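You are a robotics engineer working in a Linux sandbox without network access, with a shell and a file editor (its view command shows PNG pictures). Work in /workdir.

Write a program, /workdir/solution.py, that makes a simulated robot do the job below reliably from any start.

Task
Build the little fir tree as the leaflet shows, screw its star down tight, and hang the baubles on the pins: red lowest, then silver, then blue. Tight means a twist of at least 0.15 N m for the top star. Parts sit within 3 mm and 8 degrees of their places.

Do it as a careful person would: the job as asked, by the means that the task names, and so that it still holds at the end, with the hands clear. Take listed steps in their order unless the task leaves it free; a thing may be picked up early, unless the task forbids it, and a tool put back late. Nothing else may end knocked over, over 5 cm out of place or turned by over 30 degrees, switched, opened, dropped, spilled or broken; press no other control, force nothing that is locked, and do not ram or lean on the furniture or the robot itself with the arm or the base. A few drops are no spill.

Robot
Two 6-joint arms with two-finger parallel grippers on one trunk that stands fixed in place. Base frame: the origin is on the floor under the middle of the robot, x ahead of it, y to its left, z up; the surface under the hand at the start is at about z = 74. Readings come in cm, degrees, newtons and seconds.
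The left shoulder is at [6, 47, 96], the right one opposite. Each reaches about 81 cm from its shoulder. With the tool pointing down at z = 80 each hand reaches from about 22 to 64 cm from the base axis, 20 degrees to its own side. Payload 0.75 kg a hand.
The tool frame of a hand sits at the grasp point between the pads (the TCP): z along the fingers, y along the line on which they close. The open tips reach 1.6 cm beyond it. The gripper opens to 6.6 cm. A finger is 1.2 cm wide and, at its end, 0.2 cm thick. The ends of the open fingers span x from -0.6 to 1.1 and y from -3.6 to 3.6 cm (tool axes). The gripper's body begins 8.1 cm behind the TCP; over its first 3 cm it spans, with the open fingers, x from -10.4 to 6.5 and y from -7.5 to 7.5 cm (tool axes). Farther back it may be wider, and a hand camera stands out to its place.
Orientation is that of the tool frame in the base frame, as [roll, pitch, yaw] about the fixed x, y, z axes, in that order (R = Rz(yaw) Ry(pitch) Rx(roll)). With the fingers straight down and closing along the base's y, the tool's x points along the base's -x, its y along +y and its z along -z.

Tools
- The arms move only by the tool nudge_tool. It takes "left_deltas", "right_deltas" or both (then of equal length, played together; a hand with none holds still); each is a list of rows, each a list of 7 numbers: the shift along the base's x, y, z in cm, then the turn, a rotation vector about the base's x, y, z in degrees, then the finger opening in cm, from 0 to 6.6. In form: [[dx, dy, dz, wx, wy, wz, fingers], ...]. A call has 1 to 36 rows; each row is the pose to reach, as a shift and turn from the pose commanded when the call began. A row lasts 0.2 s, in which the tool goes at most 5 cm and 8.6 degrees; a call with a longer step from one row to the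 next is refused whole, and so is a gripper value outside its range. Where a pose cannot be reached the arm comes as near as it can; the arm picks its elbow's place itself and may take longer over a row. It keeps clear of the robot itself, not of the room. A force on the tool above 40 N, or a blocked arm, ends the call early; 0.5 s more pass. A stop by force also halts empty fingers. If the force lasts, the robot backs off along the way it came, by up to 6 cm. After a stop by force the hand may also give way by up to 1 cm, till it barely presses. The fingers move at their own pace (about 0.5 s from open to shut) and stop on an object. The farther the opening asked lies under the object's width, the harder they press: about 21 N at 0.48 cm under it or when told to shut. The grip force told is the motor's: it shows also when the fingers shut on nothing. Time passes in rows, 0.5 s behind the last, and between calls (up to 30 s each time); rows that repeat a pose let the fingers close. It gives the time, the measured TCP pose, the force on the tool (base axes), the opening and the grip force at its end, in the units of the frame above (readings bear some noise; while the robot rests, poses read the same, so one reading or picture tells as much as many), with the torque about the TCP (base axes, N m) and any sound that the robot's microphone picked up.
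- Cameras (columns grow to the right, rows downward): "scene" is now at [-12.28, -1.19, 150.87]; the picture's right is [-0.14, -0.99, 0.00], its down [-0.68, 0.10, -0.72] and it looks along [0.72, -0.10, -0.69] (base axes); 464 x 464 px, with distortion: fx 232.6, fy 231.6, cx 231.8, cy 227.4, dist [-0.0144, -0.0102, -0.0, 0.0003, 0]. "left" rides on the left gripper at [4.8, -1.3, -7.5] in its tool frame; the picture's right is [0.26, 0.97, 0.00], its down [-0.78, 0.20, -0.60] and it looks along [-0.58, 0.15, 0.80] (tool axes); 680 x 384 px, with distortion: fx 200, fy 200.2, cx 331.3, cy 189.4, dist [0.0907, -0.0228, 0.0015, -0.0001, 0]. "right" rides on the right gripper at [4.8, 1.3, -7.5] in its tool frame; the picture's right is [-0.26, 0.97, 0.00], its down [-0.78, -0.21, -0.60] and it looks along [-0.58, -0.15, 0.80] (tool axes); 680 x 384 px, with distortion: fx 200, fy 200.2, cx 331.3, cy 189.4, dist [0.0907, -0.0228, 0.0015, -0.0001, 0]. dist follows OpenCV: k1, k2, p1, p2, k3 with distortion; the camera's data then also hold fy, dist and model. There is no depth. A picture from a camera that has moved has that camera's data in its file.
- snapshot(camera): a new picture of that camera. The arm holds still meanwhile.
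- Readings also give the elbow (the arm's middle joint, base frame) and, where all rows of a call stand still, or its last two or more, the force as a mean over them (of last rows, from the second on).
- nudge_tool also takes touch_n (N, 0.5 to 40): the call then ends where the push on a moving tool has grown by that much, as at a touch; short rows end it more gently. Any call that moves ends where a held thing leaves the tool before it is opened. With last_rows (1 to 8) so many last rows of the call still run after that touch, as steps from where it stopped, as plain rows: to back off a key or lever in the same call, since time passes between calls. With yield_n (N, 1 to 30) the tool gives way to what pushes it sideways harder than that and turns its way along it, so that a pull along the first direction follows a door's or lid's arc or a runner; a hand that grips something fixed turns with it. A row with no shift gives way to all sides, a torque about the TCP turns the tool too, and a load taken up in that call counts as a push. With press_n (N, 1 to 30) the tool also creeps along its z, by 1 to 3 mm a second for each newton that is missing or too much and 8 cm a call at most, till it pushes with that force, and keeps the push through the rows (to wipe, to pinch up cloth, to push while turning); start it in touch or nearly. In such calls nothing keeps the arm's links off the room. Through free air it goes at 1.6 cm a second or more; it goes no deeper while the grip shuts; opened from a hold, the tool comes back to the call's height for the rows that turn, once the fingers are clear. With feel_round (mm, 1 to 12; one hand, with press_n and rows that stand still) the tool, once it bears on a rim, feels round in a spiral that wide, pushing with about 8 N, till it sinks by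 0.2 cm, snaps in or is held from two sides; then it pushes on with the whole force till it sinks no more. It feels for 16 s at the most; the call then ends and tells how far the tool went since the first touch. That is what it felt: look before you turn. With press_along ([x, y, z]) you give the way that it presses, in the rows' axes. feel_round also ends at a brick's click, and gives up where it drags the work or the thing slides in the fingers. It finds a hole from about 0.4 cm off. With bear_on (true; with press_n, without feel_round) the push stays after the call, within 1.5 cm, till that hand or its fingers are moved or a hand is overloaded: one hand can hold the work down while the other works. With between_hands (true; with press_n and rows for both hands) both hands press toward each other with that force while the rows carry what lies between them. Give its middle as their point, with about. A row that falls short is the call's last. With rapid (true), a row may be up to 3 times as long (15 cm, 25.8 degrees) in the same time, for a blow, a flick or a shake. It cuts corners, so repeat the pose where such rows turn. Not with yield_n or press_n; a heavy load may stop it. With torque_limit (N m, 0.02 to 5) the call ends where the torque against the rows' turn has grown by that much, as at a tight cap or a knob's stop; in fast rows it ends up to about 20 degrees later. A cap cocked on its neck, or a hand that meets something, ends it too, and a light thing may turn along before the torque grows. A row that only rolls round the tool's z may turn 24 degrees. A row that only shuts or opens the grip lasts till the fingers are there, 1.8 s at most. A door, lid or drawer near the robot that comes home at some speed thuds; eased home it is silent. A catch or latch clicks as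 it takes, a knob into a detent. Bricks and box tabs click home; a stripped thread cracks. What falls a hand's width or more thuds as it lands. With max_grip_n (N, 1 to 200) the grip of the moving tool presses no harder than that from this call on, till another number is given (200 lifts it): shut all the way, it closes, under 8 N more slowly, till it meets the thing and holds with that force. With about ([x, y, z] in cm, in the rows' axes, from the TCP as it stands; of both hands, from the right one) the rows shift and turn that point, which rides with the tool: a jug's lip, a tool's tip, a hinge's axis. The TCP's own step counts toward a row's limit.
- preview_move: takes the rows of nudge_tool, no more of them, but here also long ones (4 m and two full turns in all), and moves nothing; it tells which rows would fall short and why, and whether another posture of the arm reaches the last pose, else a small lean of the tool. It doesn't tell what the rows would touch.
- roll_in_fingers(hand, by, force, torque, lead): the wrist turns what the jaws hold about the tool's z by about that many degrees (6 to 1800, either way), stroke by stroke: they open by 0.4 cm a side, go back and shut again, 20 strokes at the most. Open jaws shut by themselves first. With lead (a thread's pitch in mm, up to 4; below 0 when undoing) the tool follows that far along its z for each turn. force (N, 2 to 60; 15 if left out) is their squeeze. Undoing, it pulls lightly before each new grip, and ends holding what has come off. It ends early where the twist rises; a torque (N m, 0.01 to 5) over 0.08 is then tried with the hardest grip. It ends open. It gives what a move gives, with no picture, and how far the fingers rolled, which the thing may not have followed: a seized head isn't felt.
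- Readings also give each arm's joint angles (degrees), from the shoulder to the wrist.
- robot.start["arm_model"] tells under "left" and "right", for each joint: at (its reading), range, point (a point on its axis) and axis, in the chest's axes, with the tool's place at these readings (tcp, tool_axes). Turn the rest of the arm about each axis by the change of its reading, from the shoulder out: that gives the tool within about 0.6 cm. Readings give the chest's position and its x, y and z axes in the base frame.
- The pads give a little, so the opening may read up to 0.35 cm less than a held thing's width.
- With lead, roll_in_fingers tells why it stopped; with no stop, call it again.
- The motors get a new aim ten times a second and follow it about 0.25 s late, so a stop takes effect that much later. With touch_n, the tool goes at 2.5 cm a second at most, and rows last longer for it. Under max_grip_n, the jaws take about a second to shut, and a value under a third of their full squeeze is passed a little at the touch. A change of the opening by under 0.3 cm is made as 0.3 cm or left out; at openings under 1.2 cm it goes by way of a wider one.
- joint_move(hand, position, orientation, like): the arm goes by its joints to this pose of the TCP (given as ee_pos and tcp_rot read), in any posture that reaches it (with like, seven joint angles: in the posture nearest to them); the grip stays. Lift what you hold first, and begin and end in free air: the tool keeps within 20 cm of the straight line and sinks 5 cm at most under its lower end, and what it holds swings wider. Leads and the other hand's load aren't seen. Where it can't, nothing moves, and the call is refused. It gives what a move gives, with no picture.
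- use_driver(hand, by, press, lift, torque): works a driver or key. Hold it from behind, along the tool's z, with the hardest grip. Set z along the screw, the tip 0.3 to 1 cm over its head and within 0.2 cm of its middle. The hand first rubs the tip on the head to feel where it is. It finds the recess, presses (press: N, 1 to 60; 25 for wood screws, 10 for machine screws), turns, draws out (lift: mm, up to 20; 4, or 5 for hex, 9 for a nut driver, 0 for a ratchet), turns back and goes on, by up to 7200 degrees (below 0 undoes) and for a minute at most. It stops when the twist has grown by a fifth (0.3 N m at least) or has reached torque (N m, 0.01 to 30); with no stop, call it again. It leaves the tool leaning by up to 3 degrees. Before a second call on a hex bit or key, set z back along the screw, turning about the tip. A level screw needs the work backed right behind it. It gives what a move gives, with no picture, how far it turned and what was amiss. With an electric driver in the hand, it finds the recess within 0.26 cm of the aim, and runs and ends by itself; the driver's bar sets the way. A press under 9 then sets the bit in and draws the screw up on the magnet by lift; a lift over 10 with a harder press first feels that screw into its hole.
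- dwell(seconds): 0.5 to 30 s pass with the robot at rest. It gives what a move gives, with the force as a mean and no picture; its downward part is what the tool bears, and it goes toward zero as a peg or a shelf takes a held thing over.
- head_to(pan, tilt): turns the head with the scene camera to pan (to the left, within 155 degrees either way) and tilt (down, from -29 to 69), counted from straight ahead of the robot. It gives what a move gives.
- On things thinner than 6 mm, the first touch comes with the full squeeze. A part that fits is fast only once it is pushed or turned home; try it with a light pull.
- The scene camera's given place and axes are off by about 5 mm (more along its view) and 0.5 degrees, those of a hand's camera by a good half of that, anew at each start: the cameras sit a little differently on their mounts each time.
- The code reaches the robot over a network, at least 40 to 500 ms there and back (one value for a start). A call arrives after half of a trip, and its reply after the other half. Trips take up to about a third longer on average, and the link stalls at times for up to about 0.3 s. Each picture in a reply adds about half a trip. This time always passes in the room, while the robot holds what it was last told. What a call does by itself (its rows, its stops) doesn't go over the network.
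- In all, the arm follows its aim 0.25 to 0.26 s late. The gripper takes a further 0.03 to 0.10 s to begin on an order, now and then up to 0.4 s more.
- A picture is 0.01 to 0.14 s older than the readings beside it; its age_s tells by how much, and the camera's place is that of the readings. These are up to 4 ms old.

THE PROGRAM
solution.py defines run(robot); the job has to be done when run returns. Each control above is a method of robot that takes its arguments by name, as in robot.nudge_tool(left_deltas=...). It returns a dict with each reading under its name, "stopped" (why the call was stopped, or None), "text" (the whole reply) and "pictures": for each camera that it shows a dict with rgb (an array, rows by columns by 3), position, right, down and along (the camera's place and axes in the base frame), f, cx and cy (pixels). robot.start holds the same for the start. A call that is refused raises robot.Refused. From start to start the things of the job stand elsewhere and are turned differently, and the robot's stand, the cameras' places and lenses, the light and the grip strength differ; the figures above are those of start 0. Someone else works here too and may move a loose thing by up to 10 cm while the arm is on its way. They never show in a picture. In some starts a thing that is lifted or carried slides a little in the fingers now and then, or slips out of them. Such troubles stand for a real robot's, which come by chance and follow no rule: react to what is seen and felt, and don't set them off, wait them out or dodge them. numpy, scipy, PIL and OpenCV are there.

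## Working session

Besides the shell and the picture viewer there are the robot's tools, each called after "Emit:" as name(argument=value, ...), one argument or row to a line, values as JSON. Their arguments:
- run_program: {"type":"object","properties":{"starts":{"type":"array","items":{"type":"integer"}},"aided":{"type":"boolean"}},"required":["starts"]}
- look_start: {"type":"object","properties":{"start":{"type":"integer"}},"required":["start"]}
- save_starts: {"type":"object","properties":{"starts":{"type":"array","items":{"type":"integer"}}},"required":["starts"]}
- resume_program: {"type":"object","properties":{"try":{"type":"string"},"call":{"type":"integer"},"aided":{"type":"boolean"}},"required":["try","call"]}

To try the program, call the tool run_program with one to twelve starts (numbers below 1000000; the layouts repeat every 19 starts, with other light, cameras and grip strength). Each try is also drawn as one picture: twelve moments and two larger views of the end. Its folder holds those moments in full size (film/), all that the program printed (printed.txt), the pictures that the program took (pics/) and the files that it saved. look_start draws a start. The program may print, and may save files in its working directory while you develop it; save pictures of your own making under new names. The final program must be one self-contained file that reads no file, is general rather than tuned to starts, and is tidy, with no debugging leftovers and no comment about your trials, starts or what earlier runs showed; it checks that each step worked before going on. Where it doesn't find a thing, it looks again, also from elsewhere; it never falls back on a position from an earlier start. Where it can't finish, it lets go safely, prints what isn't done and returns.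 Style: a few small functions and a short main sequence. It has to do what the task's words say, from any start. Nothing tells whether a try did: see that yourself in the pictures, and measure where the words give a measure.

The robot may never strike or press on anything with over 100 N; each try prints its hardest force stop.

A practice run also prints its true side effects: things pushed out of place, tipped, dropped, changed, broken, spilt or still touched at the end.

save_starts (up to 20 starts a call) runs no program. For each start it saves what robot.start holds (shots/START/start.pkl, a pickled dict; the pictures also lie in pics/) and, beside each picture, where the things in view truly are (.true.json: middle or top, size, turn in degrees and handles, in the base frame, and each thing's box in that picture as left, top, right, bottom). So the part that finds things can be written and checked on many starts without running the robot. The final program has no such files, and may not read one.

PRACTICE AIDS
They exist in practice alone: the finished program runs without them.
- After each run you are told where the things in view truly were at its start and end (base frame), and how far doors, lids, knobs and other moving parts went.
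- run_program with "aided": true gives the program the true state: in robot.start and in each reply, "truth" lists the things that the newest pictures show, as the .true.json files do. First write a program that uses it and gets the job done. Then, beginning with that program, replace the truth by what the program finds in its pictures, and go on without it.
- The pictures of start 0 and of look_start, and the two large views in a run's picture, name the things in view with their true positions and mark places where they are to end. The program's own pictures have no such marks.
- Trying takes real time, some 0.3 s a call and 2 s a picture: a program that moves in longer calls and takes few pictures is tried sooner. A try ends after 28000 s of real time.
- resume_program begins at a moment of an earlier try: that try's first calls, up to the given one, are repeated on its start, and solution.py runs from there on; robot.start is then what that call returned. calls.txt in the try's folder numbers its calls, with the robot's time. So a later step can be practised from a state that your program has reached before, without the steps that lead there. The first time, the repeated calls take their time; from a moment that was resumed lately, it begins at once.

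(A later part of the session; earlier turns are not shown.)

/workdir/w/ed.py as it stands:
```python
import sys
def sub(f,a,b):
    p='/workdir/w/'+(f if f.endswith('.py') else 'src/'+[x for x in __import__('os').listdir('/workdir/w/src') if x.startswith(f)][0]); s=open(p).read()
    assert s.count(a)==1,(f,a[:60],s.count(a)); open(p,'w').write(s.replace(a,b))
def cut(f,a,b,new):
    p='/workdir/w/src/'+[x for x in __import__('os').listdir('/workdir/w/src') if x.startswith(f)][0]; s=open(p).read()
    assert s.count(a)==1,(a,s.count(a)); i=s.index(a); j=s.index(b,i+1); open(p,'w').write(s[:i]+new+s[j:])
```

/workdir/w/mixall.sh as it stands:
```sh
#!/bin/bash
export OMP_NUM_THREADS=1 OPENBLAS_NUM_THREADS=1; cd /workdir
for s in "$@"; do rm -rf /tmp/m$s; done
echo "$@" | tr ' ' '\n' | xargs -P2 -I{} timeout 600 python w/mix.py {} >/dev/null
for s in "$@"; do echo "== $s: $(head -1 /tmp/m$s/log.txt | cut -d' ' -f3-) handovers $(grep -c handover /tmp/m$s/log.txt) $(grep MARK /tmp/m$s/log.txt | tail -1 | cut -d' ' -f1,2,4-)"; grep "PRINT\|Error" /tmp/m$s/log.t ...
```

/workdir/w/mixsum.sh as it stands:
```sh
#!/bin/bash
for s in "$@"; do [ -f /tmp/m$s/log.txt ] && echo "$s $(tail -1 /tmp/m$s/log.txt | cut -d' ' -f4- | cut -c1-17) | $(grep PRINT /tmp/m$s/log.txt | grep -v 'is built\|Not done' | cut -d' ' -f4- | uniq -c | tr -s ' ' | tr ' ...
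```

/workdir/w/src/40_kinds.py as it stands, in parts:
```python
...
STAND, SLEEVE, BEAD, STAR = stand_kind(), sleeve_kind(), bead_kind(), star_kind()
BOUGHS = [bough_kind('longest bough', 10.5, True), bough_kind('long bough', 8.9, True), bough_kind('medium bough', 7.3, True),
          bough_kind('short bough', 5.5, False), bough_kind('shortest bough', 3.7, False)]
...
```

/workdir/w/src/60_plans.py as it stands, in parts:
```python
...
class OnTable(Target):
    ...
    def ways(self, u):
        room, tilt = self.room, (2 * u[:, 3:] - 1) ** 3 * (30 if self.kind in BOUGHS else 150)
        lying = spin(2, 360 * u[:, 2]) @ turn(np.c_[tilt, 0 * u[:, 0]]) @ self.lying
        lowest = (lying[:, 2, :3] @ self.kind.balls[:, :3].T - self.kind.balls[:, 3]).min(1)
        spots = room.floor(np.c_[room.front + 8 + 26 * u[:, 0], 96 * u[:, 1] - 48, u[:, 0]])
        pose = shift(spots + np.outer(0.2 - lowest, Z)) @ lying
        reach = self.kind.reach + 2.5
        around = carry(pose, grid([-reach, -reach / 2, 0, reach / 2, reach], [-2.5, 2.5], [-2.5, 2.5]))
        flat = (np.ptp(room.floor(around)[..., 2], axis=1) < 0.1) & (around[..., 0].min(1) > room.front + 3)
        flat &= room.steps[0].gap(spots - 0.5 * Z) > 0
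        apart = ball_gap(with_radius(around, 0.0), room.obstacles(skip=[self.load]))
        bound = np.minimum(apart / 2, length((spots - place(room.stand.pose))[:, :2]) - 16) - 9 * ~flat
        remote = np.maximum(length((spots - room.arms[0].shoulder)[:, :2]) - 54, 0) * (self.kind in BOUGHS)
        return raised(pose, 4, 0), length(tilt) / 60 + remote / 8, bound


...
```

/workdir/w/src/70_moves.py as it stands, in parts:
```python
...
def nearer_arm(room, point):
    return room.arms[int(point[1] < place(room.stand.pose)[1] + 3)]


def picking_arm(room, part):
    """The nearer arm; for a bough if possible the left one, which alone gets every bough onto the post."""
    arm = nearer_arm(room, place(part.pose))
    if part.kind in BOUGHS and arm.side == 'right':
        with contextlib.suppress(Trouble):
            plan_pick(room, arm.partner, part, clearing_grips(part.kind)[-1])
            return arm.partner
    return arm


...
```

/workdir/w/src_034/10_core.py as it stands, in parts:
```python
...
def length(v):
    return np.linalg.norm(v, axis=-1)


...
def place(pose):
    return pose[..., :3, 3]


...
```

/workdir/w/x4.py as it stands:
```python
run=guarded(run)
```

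```bash
cd /workdir/w; cat src/10_core.py src/15_room.py src/50_world.py
```

```text
"""Builds the fir tree, screws its star down and hangs the baubles.

The arms first calibrate themselves from their own pictures. From then on all
poses are true ones: 4x4 matrices in the base frame, in cm and degrees.
"""
import contextlib
import copy
import itertools
from dataclasses import dataclass, replace

import cv2
import numpy as np
from scipy.spatial import ConvexHull
from scipy.spatial.distance import cdist
from scipy.spatial.transform import Rotation

X, Y, Z = np.eye(3)
OPEN = 6.6
RANDOM = np.random.default_rng(0)


class Trouble(Exception):
    """A step did not work."""


# ---------------------------------------------------------------- geometry

def unit(v):
    return v / (np.linalg.norm(v, axis=-1, keepdims=True) + 1e-12)


def length(v):
    return np.linalg.norm(v, axis=-1)


def angle(a, b):
    return np.degrees(np.arccos(np.clip((unit(a) * unit(b)).sum(-1), -1, 1)))


def heading(v):
    return np.degrees(np.arctan2(v[..., 1], v[..., 0]))


def wrap(degrees, period=360):
    return (degrees + period / 2) % period - period / 2


def shift(v):
    pose = np.zeros(np.shape(v)[:-1] + (4, 4)) + np.eye(4)
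    pose[..., :3, 3] = v
    return pose


def turn(vector):
    """The pose that turns by a rotation vector."""
    pose = shift(np.zeros(np.shape(vector)))
    matrix = Rotation.from_rotvec(np.reshape(vector, (-1, 3)), degrees=True).as_matrix()
    pose[..., :3, :3] = matrix.reshape(pose.shape[:-2] + (3, 3))
    return pose


def spin(axis, degrees):
    """The pose that turns about the x (0), y (1) or z (2) axis."""
    radians = np.radians(degrees)
    pose = np.zeros(np.shape(degrees) + (4, 4)) + np.eye(4)
    i, j = (axis + 1) % 3, (axis + 2) % 3
    pose[..., i, i] = pose[..., j, j] = np.cos(radians)
    pose[..., j, i], pose[..., i, j] = np.sin(radians), -np.sin(radians)
    return pose


def place(pose):
    return pose[..., :3, 3]


def rotation_of(pose):
    return Rotation.from_matrix(pose[..., :3, :3]).as_rotvec(degrees=True)


def inverse(pose):
    back = np.zeros_like(pose) + np.eye(4)
    back[..., :3, :3] = np.swapaxes(pose[..., :3, :3], -1, -2)
    back[..., :3, 3] = -np.einsum('...ij,...i->...j', pose[..., :3, :3], place(pose))
    return back


def carry(pose, points):
    return points @ np.swapaxes(pose[..., :3, :3], -1, -2) + place(pose)[..., None, :]


def moved(pose, by):
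    """The pose shifted by by[:3] and turned about its own origin by by[3:]."""
    by = np.asarray(by, float)
    return shift(place(pose) + by[..., :3]) @ turn(by[..., 3:]) @ shift(-place(pose)) @ pose


def difference(pose, origin):
    """What `moved` needs to take origin to pose."""
    return np.r_[place(pose) - place(origin), rotation_of(pose @ inverse(origin))]


def pointing(towards, pitch, roll=0.0):
    """A tool heading `towards`, `pitch` below level, with its camera on the near side."""
    return spin(2, towards) @ spin(1, 90.0 + np.asarray(pitch)) @ spin(2, roll)


def upright(position, yaw=0.0):
    return shift(position) @ spin(2, yaw)


def between(a, b, spacing):
    count = max(1, int(round(length(np.subtract(b, a)) / spacing)))
    return a + np.outer((np.arange(count) + 0.5) / count, np.subtract(b, a))


def circle(radius, z, count=24):
    a = np.linspace(0, 2 * np.pi, count, endpoint=False)
    return np.c_[radius * np.cos(a), radius * np.sin(a), np.full(count, float(z))]


def with_radius(points, radius):
    return np.concatenate([points, np.broadcast_to(radius, points.shape[:-1])[..., None]], -1)


def grid(*axes):
    return np.stack(np.meshgrid(*axes, indexing='ij'), -1).reshape(-1, len(axes))


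# -------------------------------------------------------------------- arms

class Arm:
    """One arm. Joint vectors are motor readings; `offsets` make them true angles."""

    UPPER, FORE, HAND, BEND = 30.59, 30.0, 19.97, 11.31
    LOW = np.array([-170, -60, 24, -160, 14, -168])
    HIGH = np.array([170, 66, 172, 160, 120, 168])

    def __init__(self, robot, side):
        self.robot, self.side, self.partner = robot, side, None
        self.sign = 1 if side == 'left' else -1
        waist = robot.start['arm_model'][side]['point'][1]
        self.shoulder = np.add(waist, robot.start['chest position'])
        self.offsets, self.level, self.gains = np.zeros(6), np.eye(4), np.ones(3, np.float32)
        self.take(robot.start)
        self.anchor()
        self.opening = OPEN
        self.rest = shift([26, 36 * self.sign, 108]) @ pointing(-20 * self.sign, 85)
        self.given_mount = inverse(self.reading) @ camera_pose(robot.start['pictures'][side])
        self.mount = self.given_mount

    def forward(self, q):
        q = np.moveaxis(np.asarray(q, float), -1, 0)
        elbow = shift(self.shoulder) @ spin(2, -self.sign * q[0]) @ spin(1, q[1] + self.BEND) @ shift(self.UPPER * Z)
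        wrist = elbow @ spin(1, q[2] - self.BEND) @ shift(self.FORE * Z) @ spin(2, -self.sign * q[3])
        return wrist @ spin(1, q[4]) @ spin(2, -self.sign * q[5]) @ shift(self.HAND * Z)

    def backward(self, pose):
        wrist = place(pose) - self.HAND * pose[..., :3, 2] - self.shoulder
        span, waist = length(wrist), heading(wrist)
        a, b = self.UPPER, self.FORE
        elbow = np.degrees(np.arccos(np.clip((span ** 2 - a * a - b * b) / (2 * a * b), -1, 1)))
        lift = np.degrees(np.arccos(np.clip((span ** 2 + a * a - b * b) / (2 * a * span), -1, 1)))
        lean = angle(wrist, Z) - lift
        m = spin(1, -lean - elbow) @ spin(2, -waist) @ pose
        twist, roll = heading(m[..., :3, 2]), heading(m[..., 2, :3] * [-1, 1, 1])
        return np.stack([-self.sign * waist, lean - self.BEND, elbow + self.BEND,
                         -self.sign * twist, angle(m[..., :3, 2], Z), -self.sign * roll], -1)

    def pose_at(self, q):
        return self.level @ self.forward(q + self.offsets)

    def solve(self, pose):
        return self.backward(inverse(self.level) @ pose) - self.offsets

    def slack(self, pose):
        """Degrees left to the nearest joint limit; negative where out of reach."""
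        q = self.solve(pose)
        return np.minimum(q - self.LOW, self.HIGH - q).min(-1)

    def links(self, poses):
        """Balls that cover the forearm and the elbow."""
        q = self.solve(poses)
        waist = shift(self.shoulder) @ spin(2, -self.sign * q[..., 0])
        elbow = place(waist @ spin(1, q[..., 1] + self.BEND) @ shift(self.UPPER * Z))
        wrist = place(poses) - self.HAND * poses[..., :3, 2]
        points = [elbow + t * (wrist - elbow) for t in np.linspace(0, 1, 7)] + [0.8 * elbow + 0.2 * self.shoulder]
        return with_radius(np.stack(points, -2), 4.0)

    def balls(self, pose):
        """Balls for the arm and its hand at this pose."""
        return np.r_[self.links(pose), with_radius(carry(pose, hand_points(self.width)), 0.2)]

    def roll(self, pose):
        """How far the wrist is rolled about the tool's z at this pose."""
        return -self.sign * self.solve(pose)[..., 5]

    @property
    def pose(self):
        return self.pose_at(self.joints)

    def take(self, reply):
        side = self.side
        self.reading = shift(reply[side + '_ee_pos'])
        self.reading[:3, :3] = Rotation.from_euler('xyz', reply[side + '_tcp_rot'], degrees=True).as_matrix()
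        self.joints = self.backward(self.reading)
        self.torque = np.array(reply[side + '_torque'])
        self.width = reply[side + '_grip_width']

    def command(self, q, travel):
        """The joint aim that makes up for sag, and for friction against `travel`."""
        reach = length((place(self.forward(q) @ shift(-self.HAND * Z)) - self.shoulder)[:2])
        sag = np.array([0, 0.026 * reach, 0.35, 0, 0.05, 0])
        friction = np.array([0.14, 0.0175 * reach, 0.3, 0.18, 0.24, 0.12])
        return q - sag + friction * np.clip(travel / 0.1, -1, 1)

    def aims(self, path):
        """The poses to command, one a row, along a list of joint vectors."""
        aims, last, travel = [self.aim], self.joints, np.zeros(6)
        for q in path:
            if np.any(q != last):
                travel = q - last
            by = difference(self.forward(self.command(q, travel)), aims[-1])
            count = int(max(length(by[:3]) / 4.7, length(by[3:]) / 8.2)) + 1
            aims += [moved(aims[-1], by * (k + 1) / count) for k in range(count)]
            last = q
        return aims[1:]

    def follow(self, path):
        """Runs along a list of joint vectors."""
        aims = self.aims(path)
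        for first in range(0, len(aims), 36):
            self.goal = path[-1]
            stop = self.nudge(aims[first:first + 36])
            if stop:
                raise Trouble(f'the {self.side} arm {stop}')

    def nudge(self, aims, **options):
        """Commands these poses in one call; returns why it was stopped, if it was."""
        rows = [[*difference(aim, self.aim).tolist(), self.opening] for aim in aims]
        reply = self.robot.nudge_tool(**{self.side + '_deltas': rows}, **options)
        stop = reply['stopped'] or ('fell short' if f'{self.side} hand out of reach' in reply['text'] else None)
        self.aim = aims[-1]
        for arm in self, self.partner:      # an arm at rest still creeps by millimetres
            arm.take(reply)
            if stop:
                arm.anchor()
        return stop

    def anchor(self):
        """Takes the measured pose for the commanded one, which is only roughly known after a stop."""
        self.aim, self.goal, self.exact = self.reading, self.joints, False

    def joint_path(self, q, detour=0.0, count=1):
        """Evenly timed joint vectors that lead to q, bulging out by `detour` on the way."""
        t = np.linspace(0, 1, 41)[:, None]
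        way = self.goal + t * (q - self.goal) + (1 - (2 * t - 1) ** 4) * detour
        poses = self.forward(way)
        rows = np.maximum(length(np.diff(place(poses), axis=0)) / 3.0,
                          length(rotation_of(poses[1:] @ inverse(poses[:-1]))) / 5.5)
        clock = np.r_[0, np.cumsum(rows + 1e-6)]
        ticks = np.linspace(0, clock[-1], max(count, int(np.ceil(clock[-1]))) + 1)[1:]
        return np.array([np.interp(ticks, clock, joint) for joint in way.T]).T

    def line_path(self, poses, step=2.0):
        path, start = [], self.pose_at(self.goal)
        for pose in poses:
            by = difference(pose, start)
            count = max(1, int(np.ceil(max(length(by[:3]) / step, length(by[3:]) / min(5.5, 4 * step)))))
            path += [self.solve(moved(start, by * (k + 1) / count)) for k in range(count)]
            start = pose
        return path

    def line(self, *poses, step=2.0):
        self.follow(self.line_path(poses, step))

    def jump(self, pose):
        """Goes there by the robot's own joint move, which also fixes the commanded pose."""
        q = self.solve(pose)
        aim = self.forward(self.command(q, np.zeros(6)))
        euler = Rotation.from_matrix(aim[:3, :3]).as_euler('xyz', degrees=True)
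        self.take(self.robot.joint_move(hand=self.side, position=place(aim).tolist(),
                                        orientation=euler.tolist(), like=np.insert(q, 2, 0).tolist()))
        self.aim, self.goal, self.exact = aim, q, True

    def grip(self, opening, force=200):
        self.opening = float(opening)
        self.nudge([self.aim] * 2, max_grip_n=force)

    def look(self):
        view = View(self.robot.snapshot(camera=self.side)['pictures'][self.side], self)
        self.joints = view.joints
        return view


def camera_pose(picture):
    axes = np.array([picture['right'], picture['down'], picture['along']]).T
    pose = shift(picture['position'])
    pose[:3, :3] = Rotation.from_matrix(axes).as_matrix()
    return pose


# ------------------------------------------------------------------ solids

class Hull:
    """A convex solid."""

    def __init__(self, corners):
        self.hull = ConvexHull(corners)
        self.planes = np.unique(self.hull.equations.round(3), axis=0).astype(np.float32)

    def gap(self, points):
        flat = np.float32(points).reshape(-1, 3)
        return (self.planes[:, :3] @ flat.T + self.planes[:, 3:]).max(0).reshape(points.shape[:-1])

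    def crossed(self, eye, rays, margin):
        """Which rays from the eye pass through it."""
        rates = rays @ self.planes[:, :3].T
        ranges = (margin - self.planes[:, :3] @ eye - self.planes[:, 3]) / (rates + 1e-9)
        return np.where(rates < 0, ranges, 0).max(-1) < np.where(rates >= 0, ranges, np.inf).min(-1)

    def wire(self, spacing):
        """Its corners, and points along its edges."""
        hull, points = self.hull, [self.hull.points[self.hull.vertices]]
        for face, others in enumerate(hull.neighbors):
            for corner, other in enumerate(others):
                if other > face and angle(hull.equations[face, :3], hull.equations[other, :3]) > 25:
                    points.append(between(*hull.points[np.delete(hull.simplices[face], corner)], spacing))
        return np.concatenate(points)


def block(xs, ys, zs, pose=np.eye(4)):
    return Hull(carry(pose, grid(xs, ys, zs)))


FINGER = Hull(np.r_[grid([-0.15, 0.8], [0, 0.2], [1.6]), grid([-2, 2.05], [0.25, 2.15], [-3]),
                    grid([-2.8, 2.7], [0.35, 2.7], [-5]), grid([-2.2, 2.2], [0.2, 3.3], [-8.1])])
BODY = [block([-3.7, 3.1], [-7.5, 7.5], [-10, -7.2]),
        Hull(np.r_[grid([-10.4], [-2.3, 2.3], [-9.6]), grid([-11.6, 1.2], [-2.4, 2.4], [-13.3, -12])]),
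        block([3, 6.5], [-2.5, 2.5], [-9, -6.5]),
        block([-4, 3], [-3, 3], [-23, -10])]
FINGER_WIRE = np.r_[FINGER.wire(2.5), [point for point in FINGER.wire(0.5) if point[2] > -1.5]]
BODY_WIRE = np.concatenate([hull.wire(4.0) for hull in BODY])


def hand_points(opening):
    finger = FINGER_WIRE + opening / 2 * Y
    return np.r_[finger, finger * [1, -1, 1], BODY_WIRE]


def hand_gap(poses, opening, balls):
    """How far a hand at each of these poses stays from the balls (x, y, z, radius)."""
    local = carry(inverse(poses), balls[..., :3])
    local[..., 1] = np.abs(local[..., 1])
    gaps = [hull.gap(local) for hull in BODY] + [FINGER.gap(local - opening / 2 * Y)]
    return (np.min(gaps, 0) - balls[..., 3]).min(-1, initial=99)


def ball_gap(balls, others):
    centres = balls[..., :3].reshape(-1, 3)
    spans = [(cdist(piece, others[:, :3]) - others[:, 3]).min(-1, initial=99)
             for piece in np.array_split(centres, len(centres) // 1000 + 1)]
    return (np.concatenate(spans).reshape(balls.shape[:-1]) - balls[..., 3]).min(-1)


def carry_balls(poses, balls):
    return with_radius(carry(poses, balls[:, :3]), balls[:, 3])


# ---------------------------------------------------------------- the room

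FIXTURES = [block([0, 120], [-90, 90], [0, TABLE]), block([-30, 18], [-70, 70], [0, 85]),
            block([-30, 16], [36, 58], [0, 100]), block([-30, 16], [-58, -36], [0, 100])]
UNSURVEYED = [block([0, 120], [-90, 90], [0, TABLE + 6]),      # wherever the parts and the leaflet may be
              Hull(np.r_[grid([57, 99], [-45, 45], [TABLE]), grid([73, 99], [-45, 45], [102])])]


class Part:
    """A thing of the job. Its `seat` is its pose on its `base`: the stand, an arm, or None for the room."""

    def __init__(self, kind, pose):
        self.kind, self.base, self.seat, self.lay = kind, None, pose, pose

    @property
    def pose(self):
        return self.base.pose @ self.seat if self.base else self.seat

    def put(self, pose, base=None):
        self.base, self.seat = base, inverse(base.pose) @ pose if base else pose
        self.lay = self.lay if base else pose

    @property
    def balls(self):
        return carry_balls(self.pose, self.kind.balls)


class Room:
    """The arms and all that is known of what lies around them."""

    def __init__(self, robot):
        self.robot, self.arms = robot, [Arm(robot, 'left'), Arm(robot, 'right')]
        self.arms[0].partner, self.arms[1].partner = self.arms[::-1]
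        self.parts, self.stand, self.steps, self.front, self.mistaken = [], None, [], 24.0, []
        self.keep_out, self.stacked, self.spot = np.zeros((0, 4)), [], None
        self.solids = list(FIXTURES)

    def on(self, base):
        return [part for part in self.parts if part.base is base and part is not self.stand]

    def held(self):
        return next((part for arm in self.arms for part in self.on(arm)), None)

    def stand_astray(self):
        """Tells whether the stand has left the spot where it was set for the work."""
        return length(place(self.stand.pose) - self.spot) > 2.5

    def nearest(self, point):
        """The loose parts, the nearest to the point first."""
        return sorted(self.on(None), key=lambda part: length(place(part.pose) - point))

    def floor(self, points):
        """The points of the table, the boards or the racks that lie under these."""
        points = points * [1, 1, 0] + TABLE * Z
        for step in self.steps:
            top = step.hull.max_bound[2]
            points[step.gap(points * [1, 1, 0] + (TABLE + 0.1) * Z) < 0, 2] = top
        return points

    def floor_near(self, point, span):
        points = grid(np.arange(self.front - 1, 78, 0.5), np.arange(-56, 56, 0.5), [0])
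        beside_pot = length((points - place(self.stand.pose))[:, :2]) > 6
        points = self.floor(points[beside_pot & (length((points - point)[:, :2]) < span)])
        return points[np.min([solid.gap(points + Z) for solid in self.solids], 0) > 0]

    def obstacles(self, arm=None, skip=()):
        """Balls for the parts and, for an arm that is to move, for the other arm."""
        balls = [self.keep_out] + [part.balls for part in self.parts if part not in skip and (part.base or 0) is not arm]
        if arm:
            balls.append(arm.partner.balls(arm.partner.pose))
        return np.concatenate(balls)

    def clearance(self, balls, obstacles):
        solids = [(solid.gap(balls[..., :3]) - balls[..., 3]).min(-1) for solid in self.solids + self.steps]
        return np.min(solids + [ball_gap(balls, obstacles)], 0)

    def load(self, arm):
        """Balls for what the hand holds, in its own frame."""
        return np.concatenate([np.zeros((0, 4))] + [carry_balls(part.seat, part.kind.balls) for part in self.on(arm)])

    def gap(self, arm, poses, opening, obstacles, loaded=False):
        """How far the arm stays from everything with its tool at each of these poses."""
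        points = carry(poses, hand_points(opening))
        low, high = points.min((0, 1)) - 5, points.max((0, 1)) + 5
        close = obstacles[((obstacles[:, :3] > low) & (obstacles[:, :3] < high)).all(1)]
        gaps = [solid.gap(points).min(-1) for solid in self.solids + self.steps]
        if loaded and self.on(arm):
            gaps.append(self.clearance(carry_balls(poses, self.load(arm)), obstacles))
        return np.min(gaps + [hand_gap(poses, opening, close), self.clearance(arm.links(poses), obstacles)], 0)


def match_rectangle(mask, points, half, side=0):
    """Where a rectangle of this half size fills the mask best, with nothing before or beside it."""
    offsets, options = grid(np.arange(-30, 30.1, 0.5), np.arange(-30, 30.1, 0.5), [0]), []
    for yaw in range(-24, 25, 2):
        local = offsets @ spin(2, yaw)[:3, :3]
        outside = (np.abs(local[:, :2]) - half).max(1)
        kernel = np.where(outside < 0, 1.0, -1.0 * ((outside < 2) & (local[:, 0] < half[0])))
        score = cv2.filter2D(np.float32(mask), -1, kernel.reshape(121, 121), borderType=cv2.BORDER_CONSTANT).ravel()
        score[points[:, 1] * side < 0] = 0
        options.append((score.max(), upright(points[score.argmax()], yaw)))
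    return max(options, key=lambda option: option[0])[1]


def map_furniture(room, views):
    """Finds the table's front edge, the boards and the leaflet, and levels the arms' frame on the boards."""
    xs = np.arange(18, 82, 0.5)
    points = grid(xs, np.arange(-58, 58, 0.5), [BOARD])
    red, blue = tints_at(points, views).T.reshape(2, len(xs), -1)
    warmth = red - blue - np.nanpercentile((red - blue)[(xs > 30) & (xs < 58)], 20)
    edge = np.argmax((warmth < 0.25).mean(1) > 0.3)
    warmth[:edge + 1] = np.nan
    wood, paper = (warmth > 0.55) & (red < 0.5), (warmth > 0.17) & (warmth < 0.6) & (xs[:, None] > 52)
    outline_, boards = slab(mirrored([[14.95, 12.97]]), -0.78, -0.06, 1.5), []
    for side in (1, -1):
        pose = match_rectangle(wood, points, (15, 13), side)
        boards.append(fit(outline_, pose, nearest(views, place(pose), 10), reach=1.0))
    across, middle = unit(place(boards[0]) - place(boards[1])), np.mean(place(np.array(boards)), 0)
    up = unit(np.cross(np.cross(across, boards[0][:3, 2] + boards[1][:3, 2]), across))
    level = shift([*middle[:2], BOARD]) @ turn(np.degrees(np.cross(up, Z))) @ shift(-middle)
    for arm in room.arms:
        arm.level = level
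    for view in views:
        view.locate()
    boards = [upright([*place(board)[:2], BOARD], heading(board[:3, 0])) for board in boards]
    room.front = xs[edge]
    room.steps = [block([-15, 15], [-13, 13], [-5, 0], board) for board in boards]
    room.steps += [block([x - 1.5, x + 1.5], [-6, 10], [-5, 0.8], boards[1]) for x in (-10, -3.5)]
    leaflet = match_rectangle(paper, points, (2.6, 21)) @ shift(-3 * X)
    room.solids.append(Hull(carry(leaflet, np.r_[grid([0, 28], [-22, 22], [-5, 0]), grid([14.5, 28], [-22, 22], [27])])))
```

```bash
cd /workdir/w; export OMP_NUM_THREADS=1 OPENBLAS_NUM_THREADS=1; python - <<'E'
from ed import sub
sub('50',"""    def nearest(self, point):""","""    def apt_arm(self, kind):
        \"\"\"The arm that should pick this kind up, if it matters: the left one places boughs and is handed the star.\"\"\"
        return self.arms[0] if kind in BOUGHS else self.arms[1] if kind is STAR else None

    def nearest(self, point):""")
sub('60',"""        remote = np.maximum(length((spots - room.arms[0].shoulder)[:, :2]) - 54, 0) * (self.kind in BOUGHS)
""","""        arm = room.apt_arm(self.kind)
        remote = np.maximum(length((spots - arm.shoulder)[:, :2]) - 54, 0) if arm else 0
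""")
sub('70','''    """The nearer arm; for a bough if possible the left one, which alone gets every bough onto the post."""
    arm = nearer_arm(room, place(part.pose))
    if part.kind in BOUGHS and arm.side == 'right':
''','''    """The nearer arm, unless the other one is apter and reaches the part too."""
    arm = nearer_arm(room, place(part.pose))
    if room.apt_arm(part.kind) is arm.partner:
''')
E
cd ..; w/build.sh w/log.py w/x4.py; cd w; ./mixall.sh 3001 3006; ./mixsum.sh 3001 3006; cat mix.py
```

```text
2348 solution.py
== 3001: layout 6 16 [49.49 -0.15 74.  ] handovers 1 294 376s 13 crown star cpu 67
103 131s PRINT there was no room to pick the long bough up
240 303s PRINT dropped star [-1.2 11.8] 76
254 320s PRINT there was no room to pick the star up
== 3006: layout 4 4 [40.88  4.09 74.  ] handovers 1 310 395s 13 crown star cpu 104
206 262s PRINT there was no room to pick the bead up
242 305s PRINT dropped star [11.7  5.8] -3
256 322s PRINT there was no room to pick the star up
271 341s PRINT there was no room to pick the star up
3001 The tree is built |  1 NR long bough up; 1 dropped star [-1.2 11.8] 76; 1 NR star up;
3006 The tree is built |  1 NR bead up; 1 dropped star [11.7 5.8] -3; 2 NR star up;
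"kinematic dry run of solution.py (no pictures): catches coding errors"
import sys,pickle,os; os.makedirs('/tmp/m'+sys.argv[1],exist_ok=True); os.chdir('/tmp/m'+sys.argv[1]); exec(compile(open('/workdir/solution.py').read(),'solution.py','exec')); exec(open('/workdir/w/db.py').read())
seed=int(sys.argv[1]); rg=np.random.default_rng(seed); s=seed%19
while 1:
    pool=[k for k in DB if (DB[k]['front']>27)==(DB[s]['front']>27)]; i,j=rg.choice(pool,2)
    def jig(k,side):
        c=np.array(DB[k]['steps'][side]).mean(0); return shift(c+rg.uniform(-1,1,3)*[1,3,0])@spin(2,rg.uniform(-5,5))@shift(-c)
    A,B=jig(i,0),jig(j,1); steps=[carry(A,np.array(DB[i]['steps'][0]))]+[carry(B,np.array(p)) for p in DB[j]['steps'][1:]]
    lo,hi=steps[1][:,1].max(),steps[0][:,1].min()
    if hi-lo<26: continue
    F=[(n,A@ortho(T)) for n,T in DB[i]['F'] if 'bough' in n]
    for n,T in DB[j]['F'][1:]:
        if 'bough' not in n:
            T=B@ortho(T)
            if T[2,3]<76.3 and ('bauble' not in n or T[2,2]>0.9): T=shift(place(T))@spin(2,rg.uniform(0,360)*(n!='star'))@shift(-place(T))@T
            F.append((n,T))
    st=upright([DB[s]['front']+rg.uniform(12,28),(lo+hi)/2+rg.uniform(-6,6),TABLE],rg.uniform(0,360))
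    if min(Hull(np.array(DB[s]['leaf'])).gap(carry(T,KINDS[n].balls[:,:3])).min() for n,T in F if 'bough' in n)>1 and len(F)==17 and min(length((place(T)-place(st))[:2]) for n,T in F)>10 and min(T[0,3] for n,T in F)>DB[s]['front']: break
if seed>=1000:
    H=[Hull(p) for p in steps]; c=steps[1].mean(0); G=[f for f in F if 'bough' in f[0]]; placed=[carry_balls(st,STAND.balls)]
    def floor_(P):
        z=np.full(len(P),TABLE)
        for h in H: z[h.gap(P*[1,1,0]+74.1*Z)<0]=h.hull.max_bound[2]
        return z
    for n,T in [f for f in F if 'bough' not in f[0]]:
        k=KINDS[n]
        if n!='star' and T[2,2]>0.95 and T[2,3]>76.5 and rg.random()<.5 or n=='star' and 0: pass
        while 1:
            tilt=97 if n=='star' else rg.choice([0,90]) if 'bauble' not in n else rg.choice([0,112],p=[.5,.5])
            Q=shift(c*[1,1,0]+rg.uniform(-1,1,3)*[19,17,0])@spin(2,rg.uniform(0,360))@spin(1,tilt)@spin(2,90*(n=='star'))
            b=carry_balls(Q,k.balls); low=b[:,2]-b[:,3]; f=floor_(b[:,:3]); z0=floor_(place(Q)[None])[0]
            Q=shift((z0-low.min())*Z)@Q; b=carry_balls(Q,k.balls)
            near=floor_(place(Q)+circle(.7,0,8))
            if np.ptp(near)<.1 and min((h.gap(b[:,:3])-b[:,3]).min() for h in H)>-.08 and ball_gap(b,np.concatenate(placed))>.3 and Q[0,3]>DB[s]['front']+1 and Hull(np.array(DB[s]['leaf'])).gap(b[:,:3]).min()>2.5 and length((place(Q)-[6,-47,0])[:2])<66: break
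        placed.append(b); G.append((n,Q))
    F=G
    class Dummy:
        eye=0*X
        def within(s,*a): return s
        without=within
    def glances(room,arm,point,count=2,distance=13.0,rise=55.0): return [arm.look()]
    def travel(room,arm,pose): arm.jump(pose)
    sweep=lambda room,stray=0:[a.look() for a in room.arms]
DB[s]=dict(DB[s],steps=steps,F=[('stand',st)]+F); log('layout',i,j,place(st))
hangs_square=lambda *a:True
ST=pickle.load(open(f'/workdir/shots/{s}/start.pkl','rb'))
class Rob:
    Refused=type('Refused',(Exception,),{})
    def __init__(s): s.start=ST; s.r=dict(ST); s.r['stopped']=None; s.r['text']=''; s.T={}; s.t=0
    def pose(s,side):
        if side not in s.T: T=shift(ST[side+'_ee_pos']); T[:3,:3]=Rotation.from_euler('xyz',ST[side+'_tcp_rot'],degrees=True).as_matrix(); s.T[side]=T
        return s.T[side]
    def set(s,side,T):
        s.T[side]=T; a=LOG.room.arms[side=='right']; q=a.backward(T); T=a.forward(2*q-a.command(q,np.zeros(6)))
        s.r[side+'_ee_pos']=place(T).tolist(); s.r[side+'_tcp_rot']=Rotation.from_matrix(T[:3,:3]).as_euler('xyz',degrees=True).tolist(); s.r['time']=s.t; return dict(s.r)
    def joint_move(s,hand,position,orientation,like):
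        T=shift(position); T[:3,:3]=Rotation.from_euler('xyz',orientation,degrees=True).as_matrix(); s.t+=1.5; return s.set(hand,T)
    def nudge_tool(s,left_deltas=None,right_deltas=None,**k):
        side='left' if left_deltas else 'right'; rows=left_deltas or right_deltas; s.t+=.2*len(rows)+.8; s.r[side+'_grip_width']=rows[-1][6] or s.r[side+'_grip_width']-(1.3 if s.r[side+'_grip_width']!=getattr(s,'w'+side,0) else 0)
        if not rows[-1][6]: setattr(s,'w'+side,s.r[side+'_grip_width'])
        return s.set(side,moved(s.pose(side),rows[-1][:6]))
    def snapshot(s,camera):
        if camera=='scene': return ST
        a=LOG.room.arms[camera=='right']; p=dict(ST['pictures'][camera]); T=a.reading@a.given_mount; s.t+=.4
        p.update(position=place(T),right=T[:3,0],down=T[:3,1],along=T[:3,2]); return dict(s.r,pictures={camera:p})
fit=lambda shape,pose,*a,**k:pose
settle=lambda kind,poses,*a:poses[0]
merit=lambda *a:.7
calibrate=lambda *a:0
Arm.command=lambda s,q,t:q
def map_furniture(room,views):
    k=known_room(room.robot,s); LOG.room=room; room.steps,room.solids,room.front=k.steps,k.solids,k.front; room.known=k.parts[1:]
def add_found(room,*a): room.parts[1:]=room.known
_ev=evidence
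evidence=lambda shape,poses,views,blur=0:(_ev(shape,poses,views,blur)[0]*0+.7,1)
refit_tree=lambda *a:True
refit_held=lambda *a:True
tile=lambda *a:0
spot_pot=lambda room,f=spot_pot:place(room.stand.pose) if getattr(LOG,"steps",0) else f(room)
best_of=lambda shape,poses,*a:poses.reshape(-1,4,4)[length(poses.reshape(-1,4,4)-LOG.room.stand.pose).sum(-1).argmin()]
screw=lambda *a:0
refit_pin=lambda *a:True
LOG.score=0
search=lambda kind,pose,*a:pose
staining=lambda sp,poses,v:.7
find_ring=lambda k,p,v:p
caught=lambda arm:True
if seed>=2000:
    _fetch=loose_parts; n=seed%5; victim=BOUGHS[n] if seed<3000 else [BEAD,STAR,*BAUBLES][n]
    def loose_parts(room,kind):
        left=[p for p in room.on(None) if p.kind is victim]
        if kind is victim and len(left)==1 and not hasattr(LOG,'done'):
            LOG.done=1; p=left[0]
            while 1:
                Q=upright(place(room.stand.pose)*[1,1,0]+rg.uniform(-1,1,3)*[14,14,0],rg.uniform(0,360))
                if seed>=3000: Q=Q@spin(1,[90,97,112,112,112][n])@spin(2,90*(n==1))
                b=carry_balls(Q,victim.balls); Q=shift((TABLE-(b[:,2]-b[:,3]).min())*Z)@Q; b=carry_balls(Q,victim.balls)
                if (length((b[:,:3]-place(room.stand.pose))[:,:2])-b[:,3]).min()>5.9 and ball_gap(b,room.obstacles(skip=[p]))>0.1 and min((h.gap(b[:,:3])-b[:,3]).min() for h in room.steps+room.solids[1:])>0 and Q[0,3]>room.front+1: break
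            p.put(Q); log('PRINT dropped',victim.name,(place(Q)-place(room.stand.pose))[:2].round(1),'%.0f'%heading(Q[:3,0]))
        return _fetch(room,kind)
    job=lambda room,f=job:f(room)[:4+2*n if seed<3000 else [11,13,15,17,19][n]]
    attempt=lambda *a,f=attempt,tries=6:f(*a,tries=tries)
run(Rob())
```

```bash
cd /workdir/w; export OMP_NUM_THREADS=1 OPENBLAS_NUM_THREADS=1; ./mixall.sh 3011 3016 3021 3026 3031 3036 >/dev/null; ./mixsum.sh 3011 3016 3021 3026 3031 3036
```

```text
3011 The tree is built |  1 dropped star [ 8.9 -13.5] 149;
3016 Not done: screw t |  1 dropped star [-4.1 13. ] 29; 6 NR star up;
3021 The tree is built |  1 dropped star [ 5.2 -6.7] 165;
3026 Not done: screw t |  1 dropped star [-8.8 1.8] -120; 6 NR star up;
3031 Not done: screw t |  1 dropped star [-7.7 3.6] -56; 6 NR star up;
3036 Not done: screw t |  1 NR long bough up; 1 dropped star [-9.8 5.5] 130; 6 NR star up;
```

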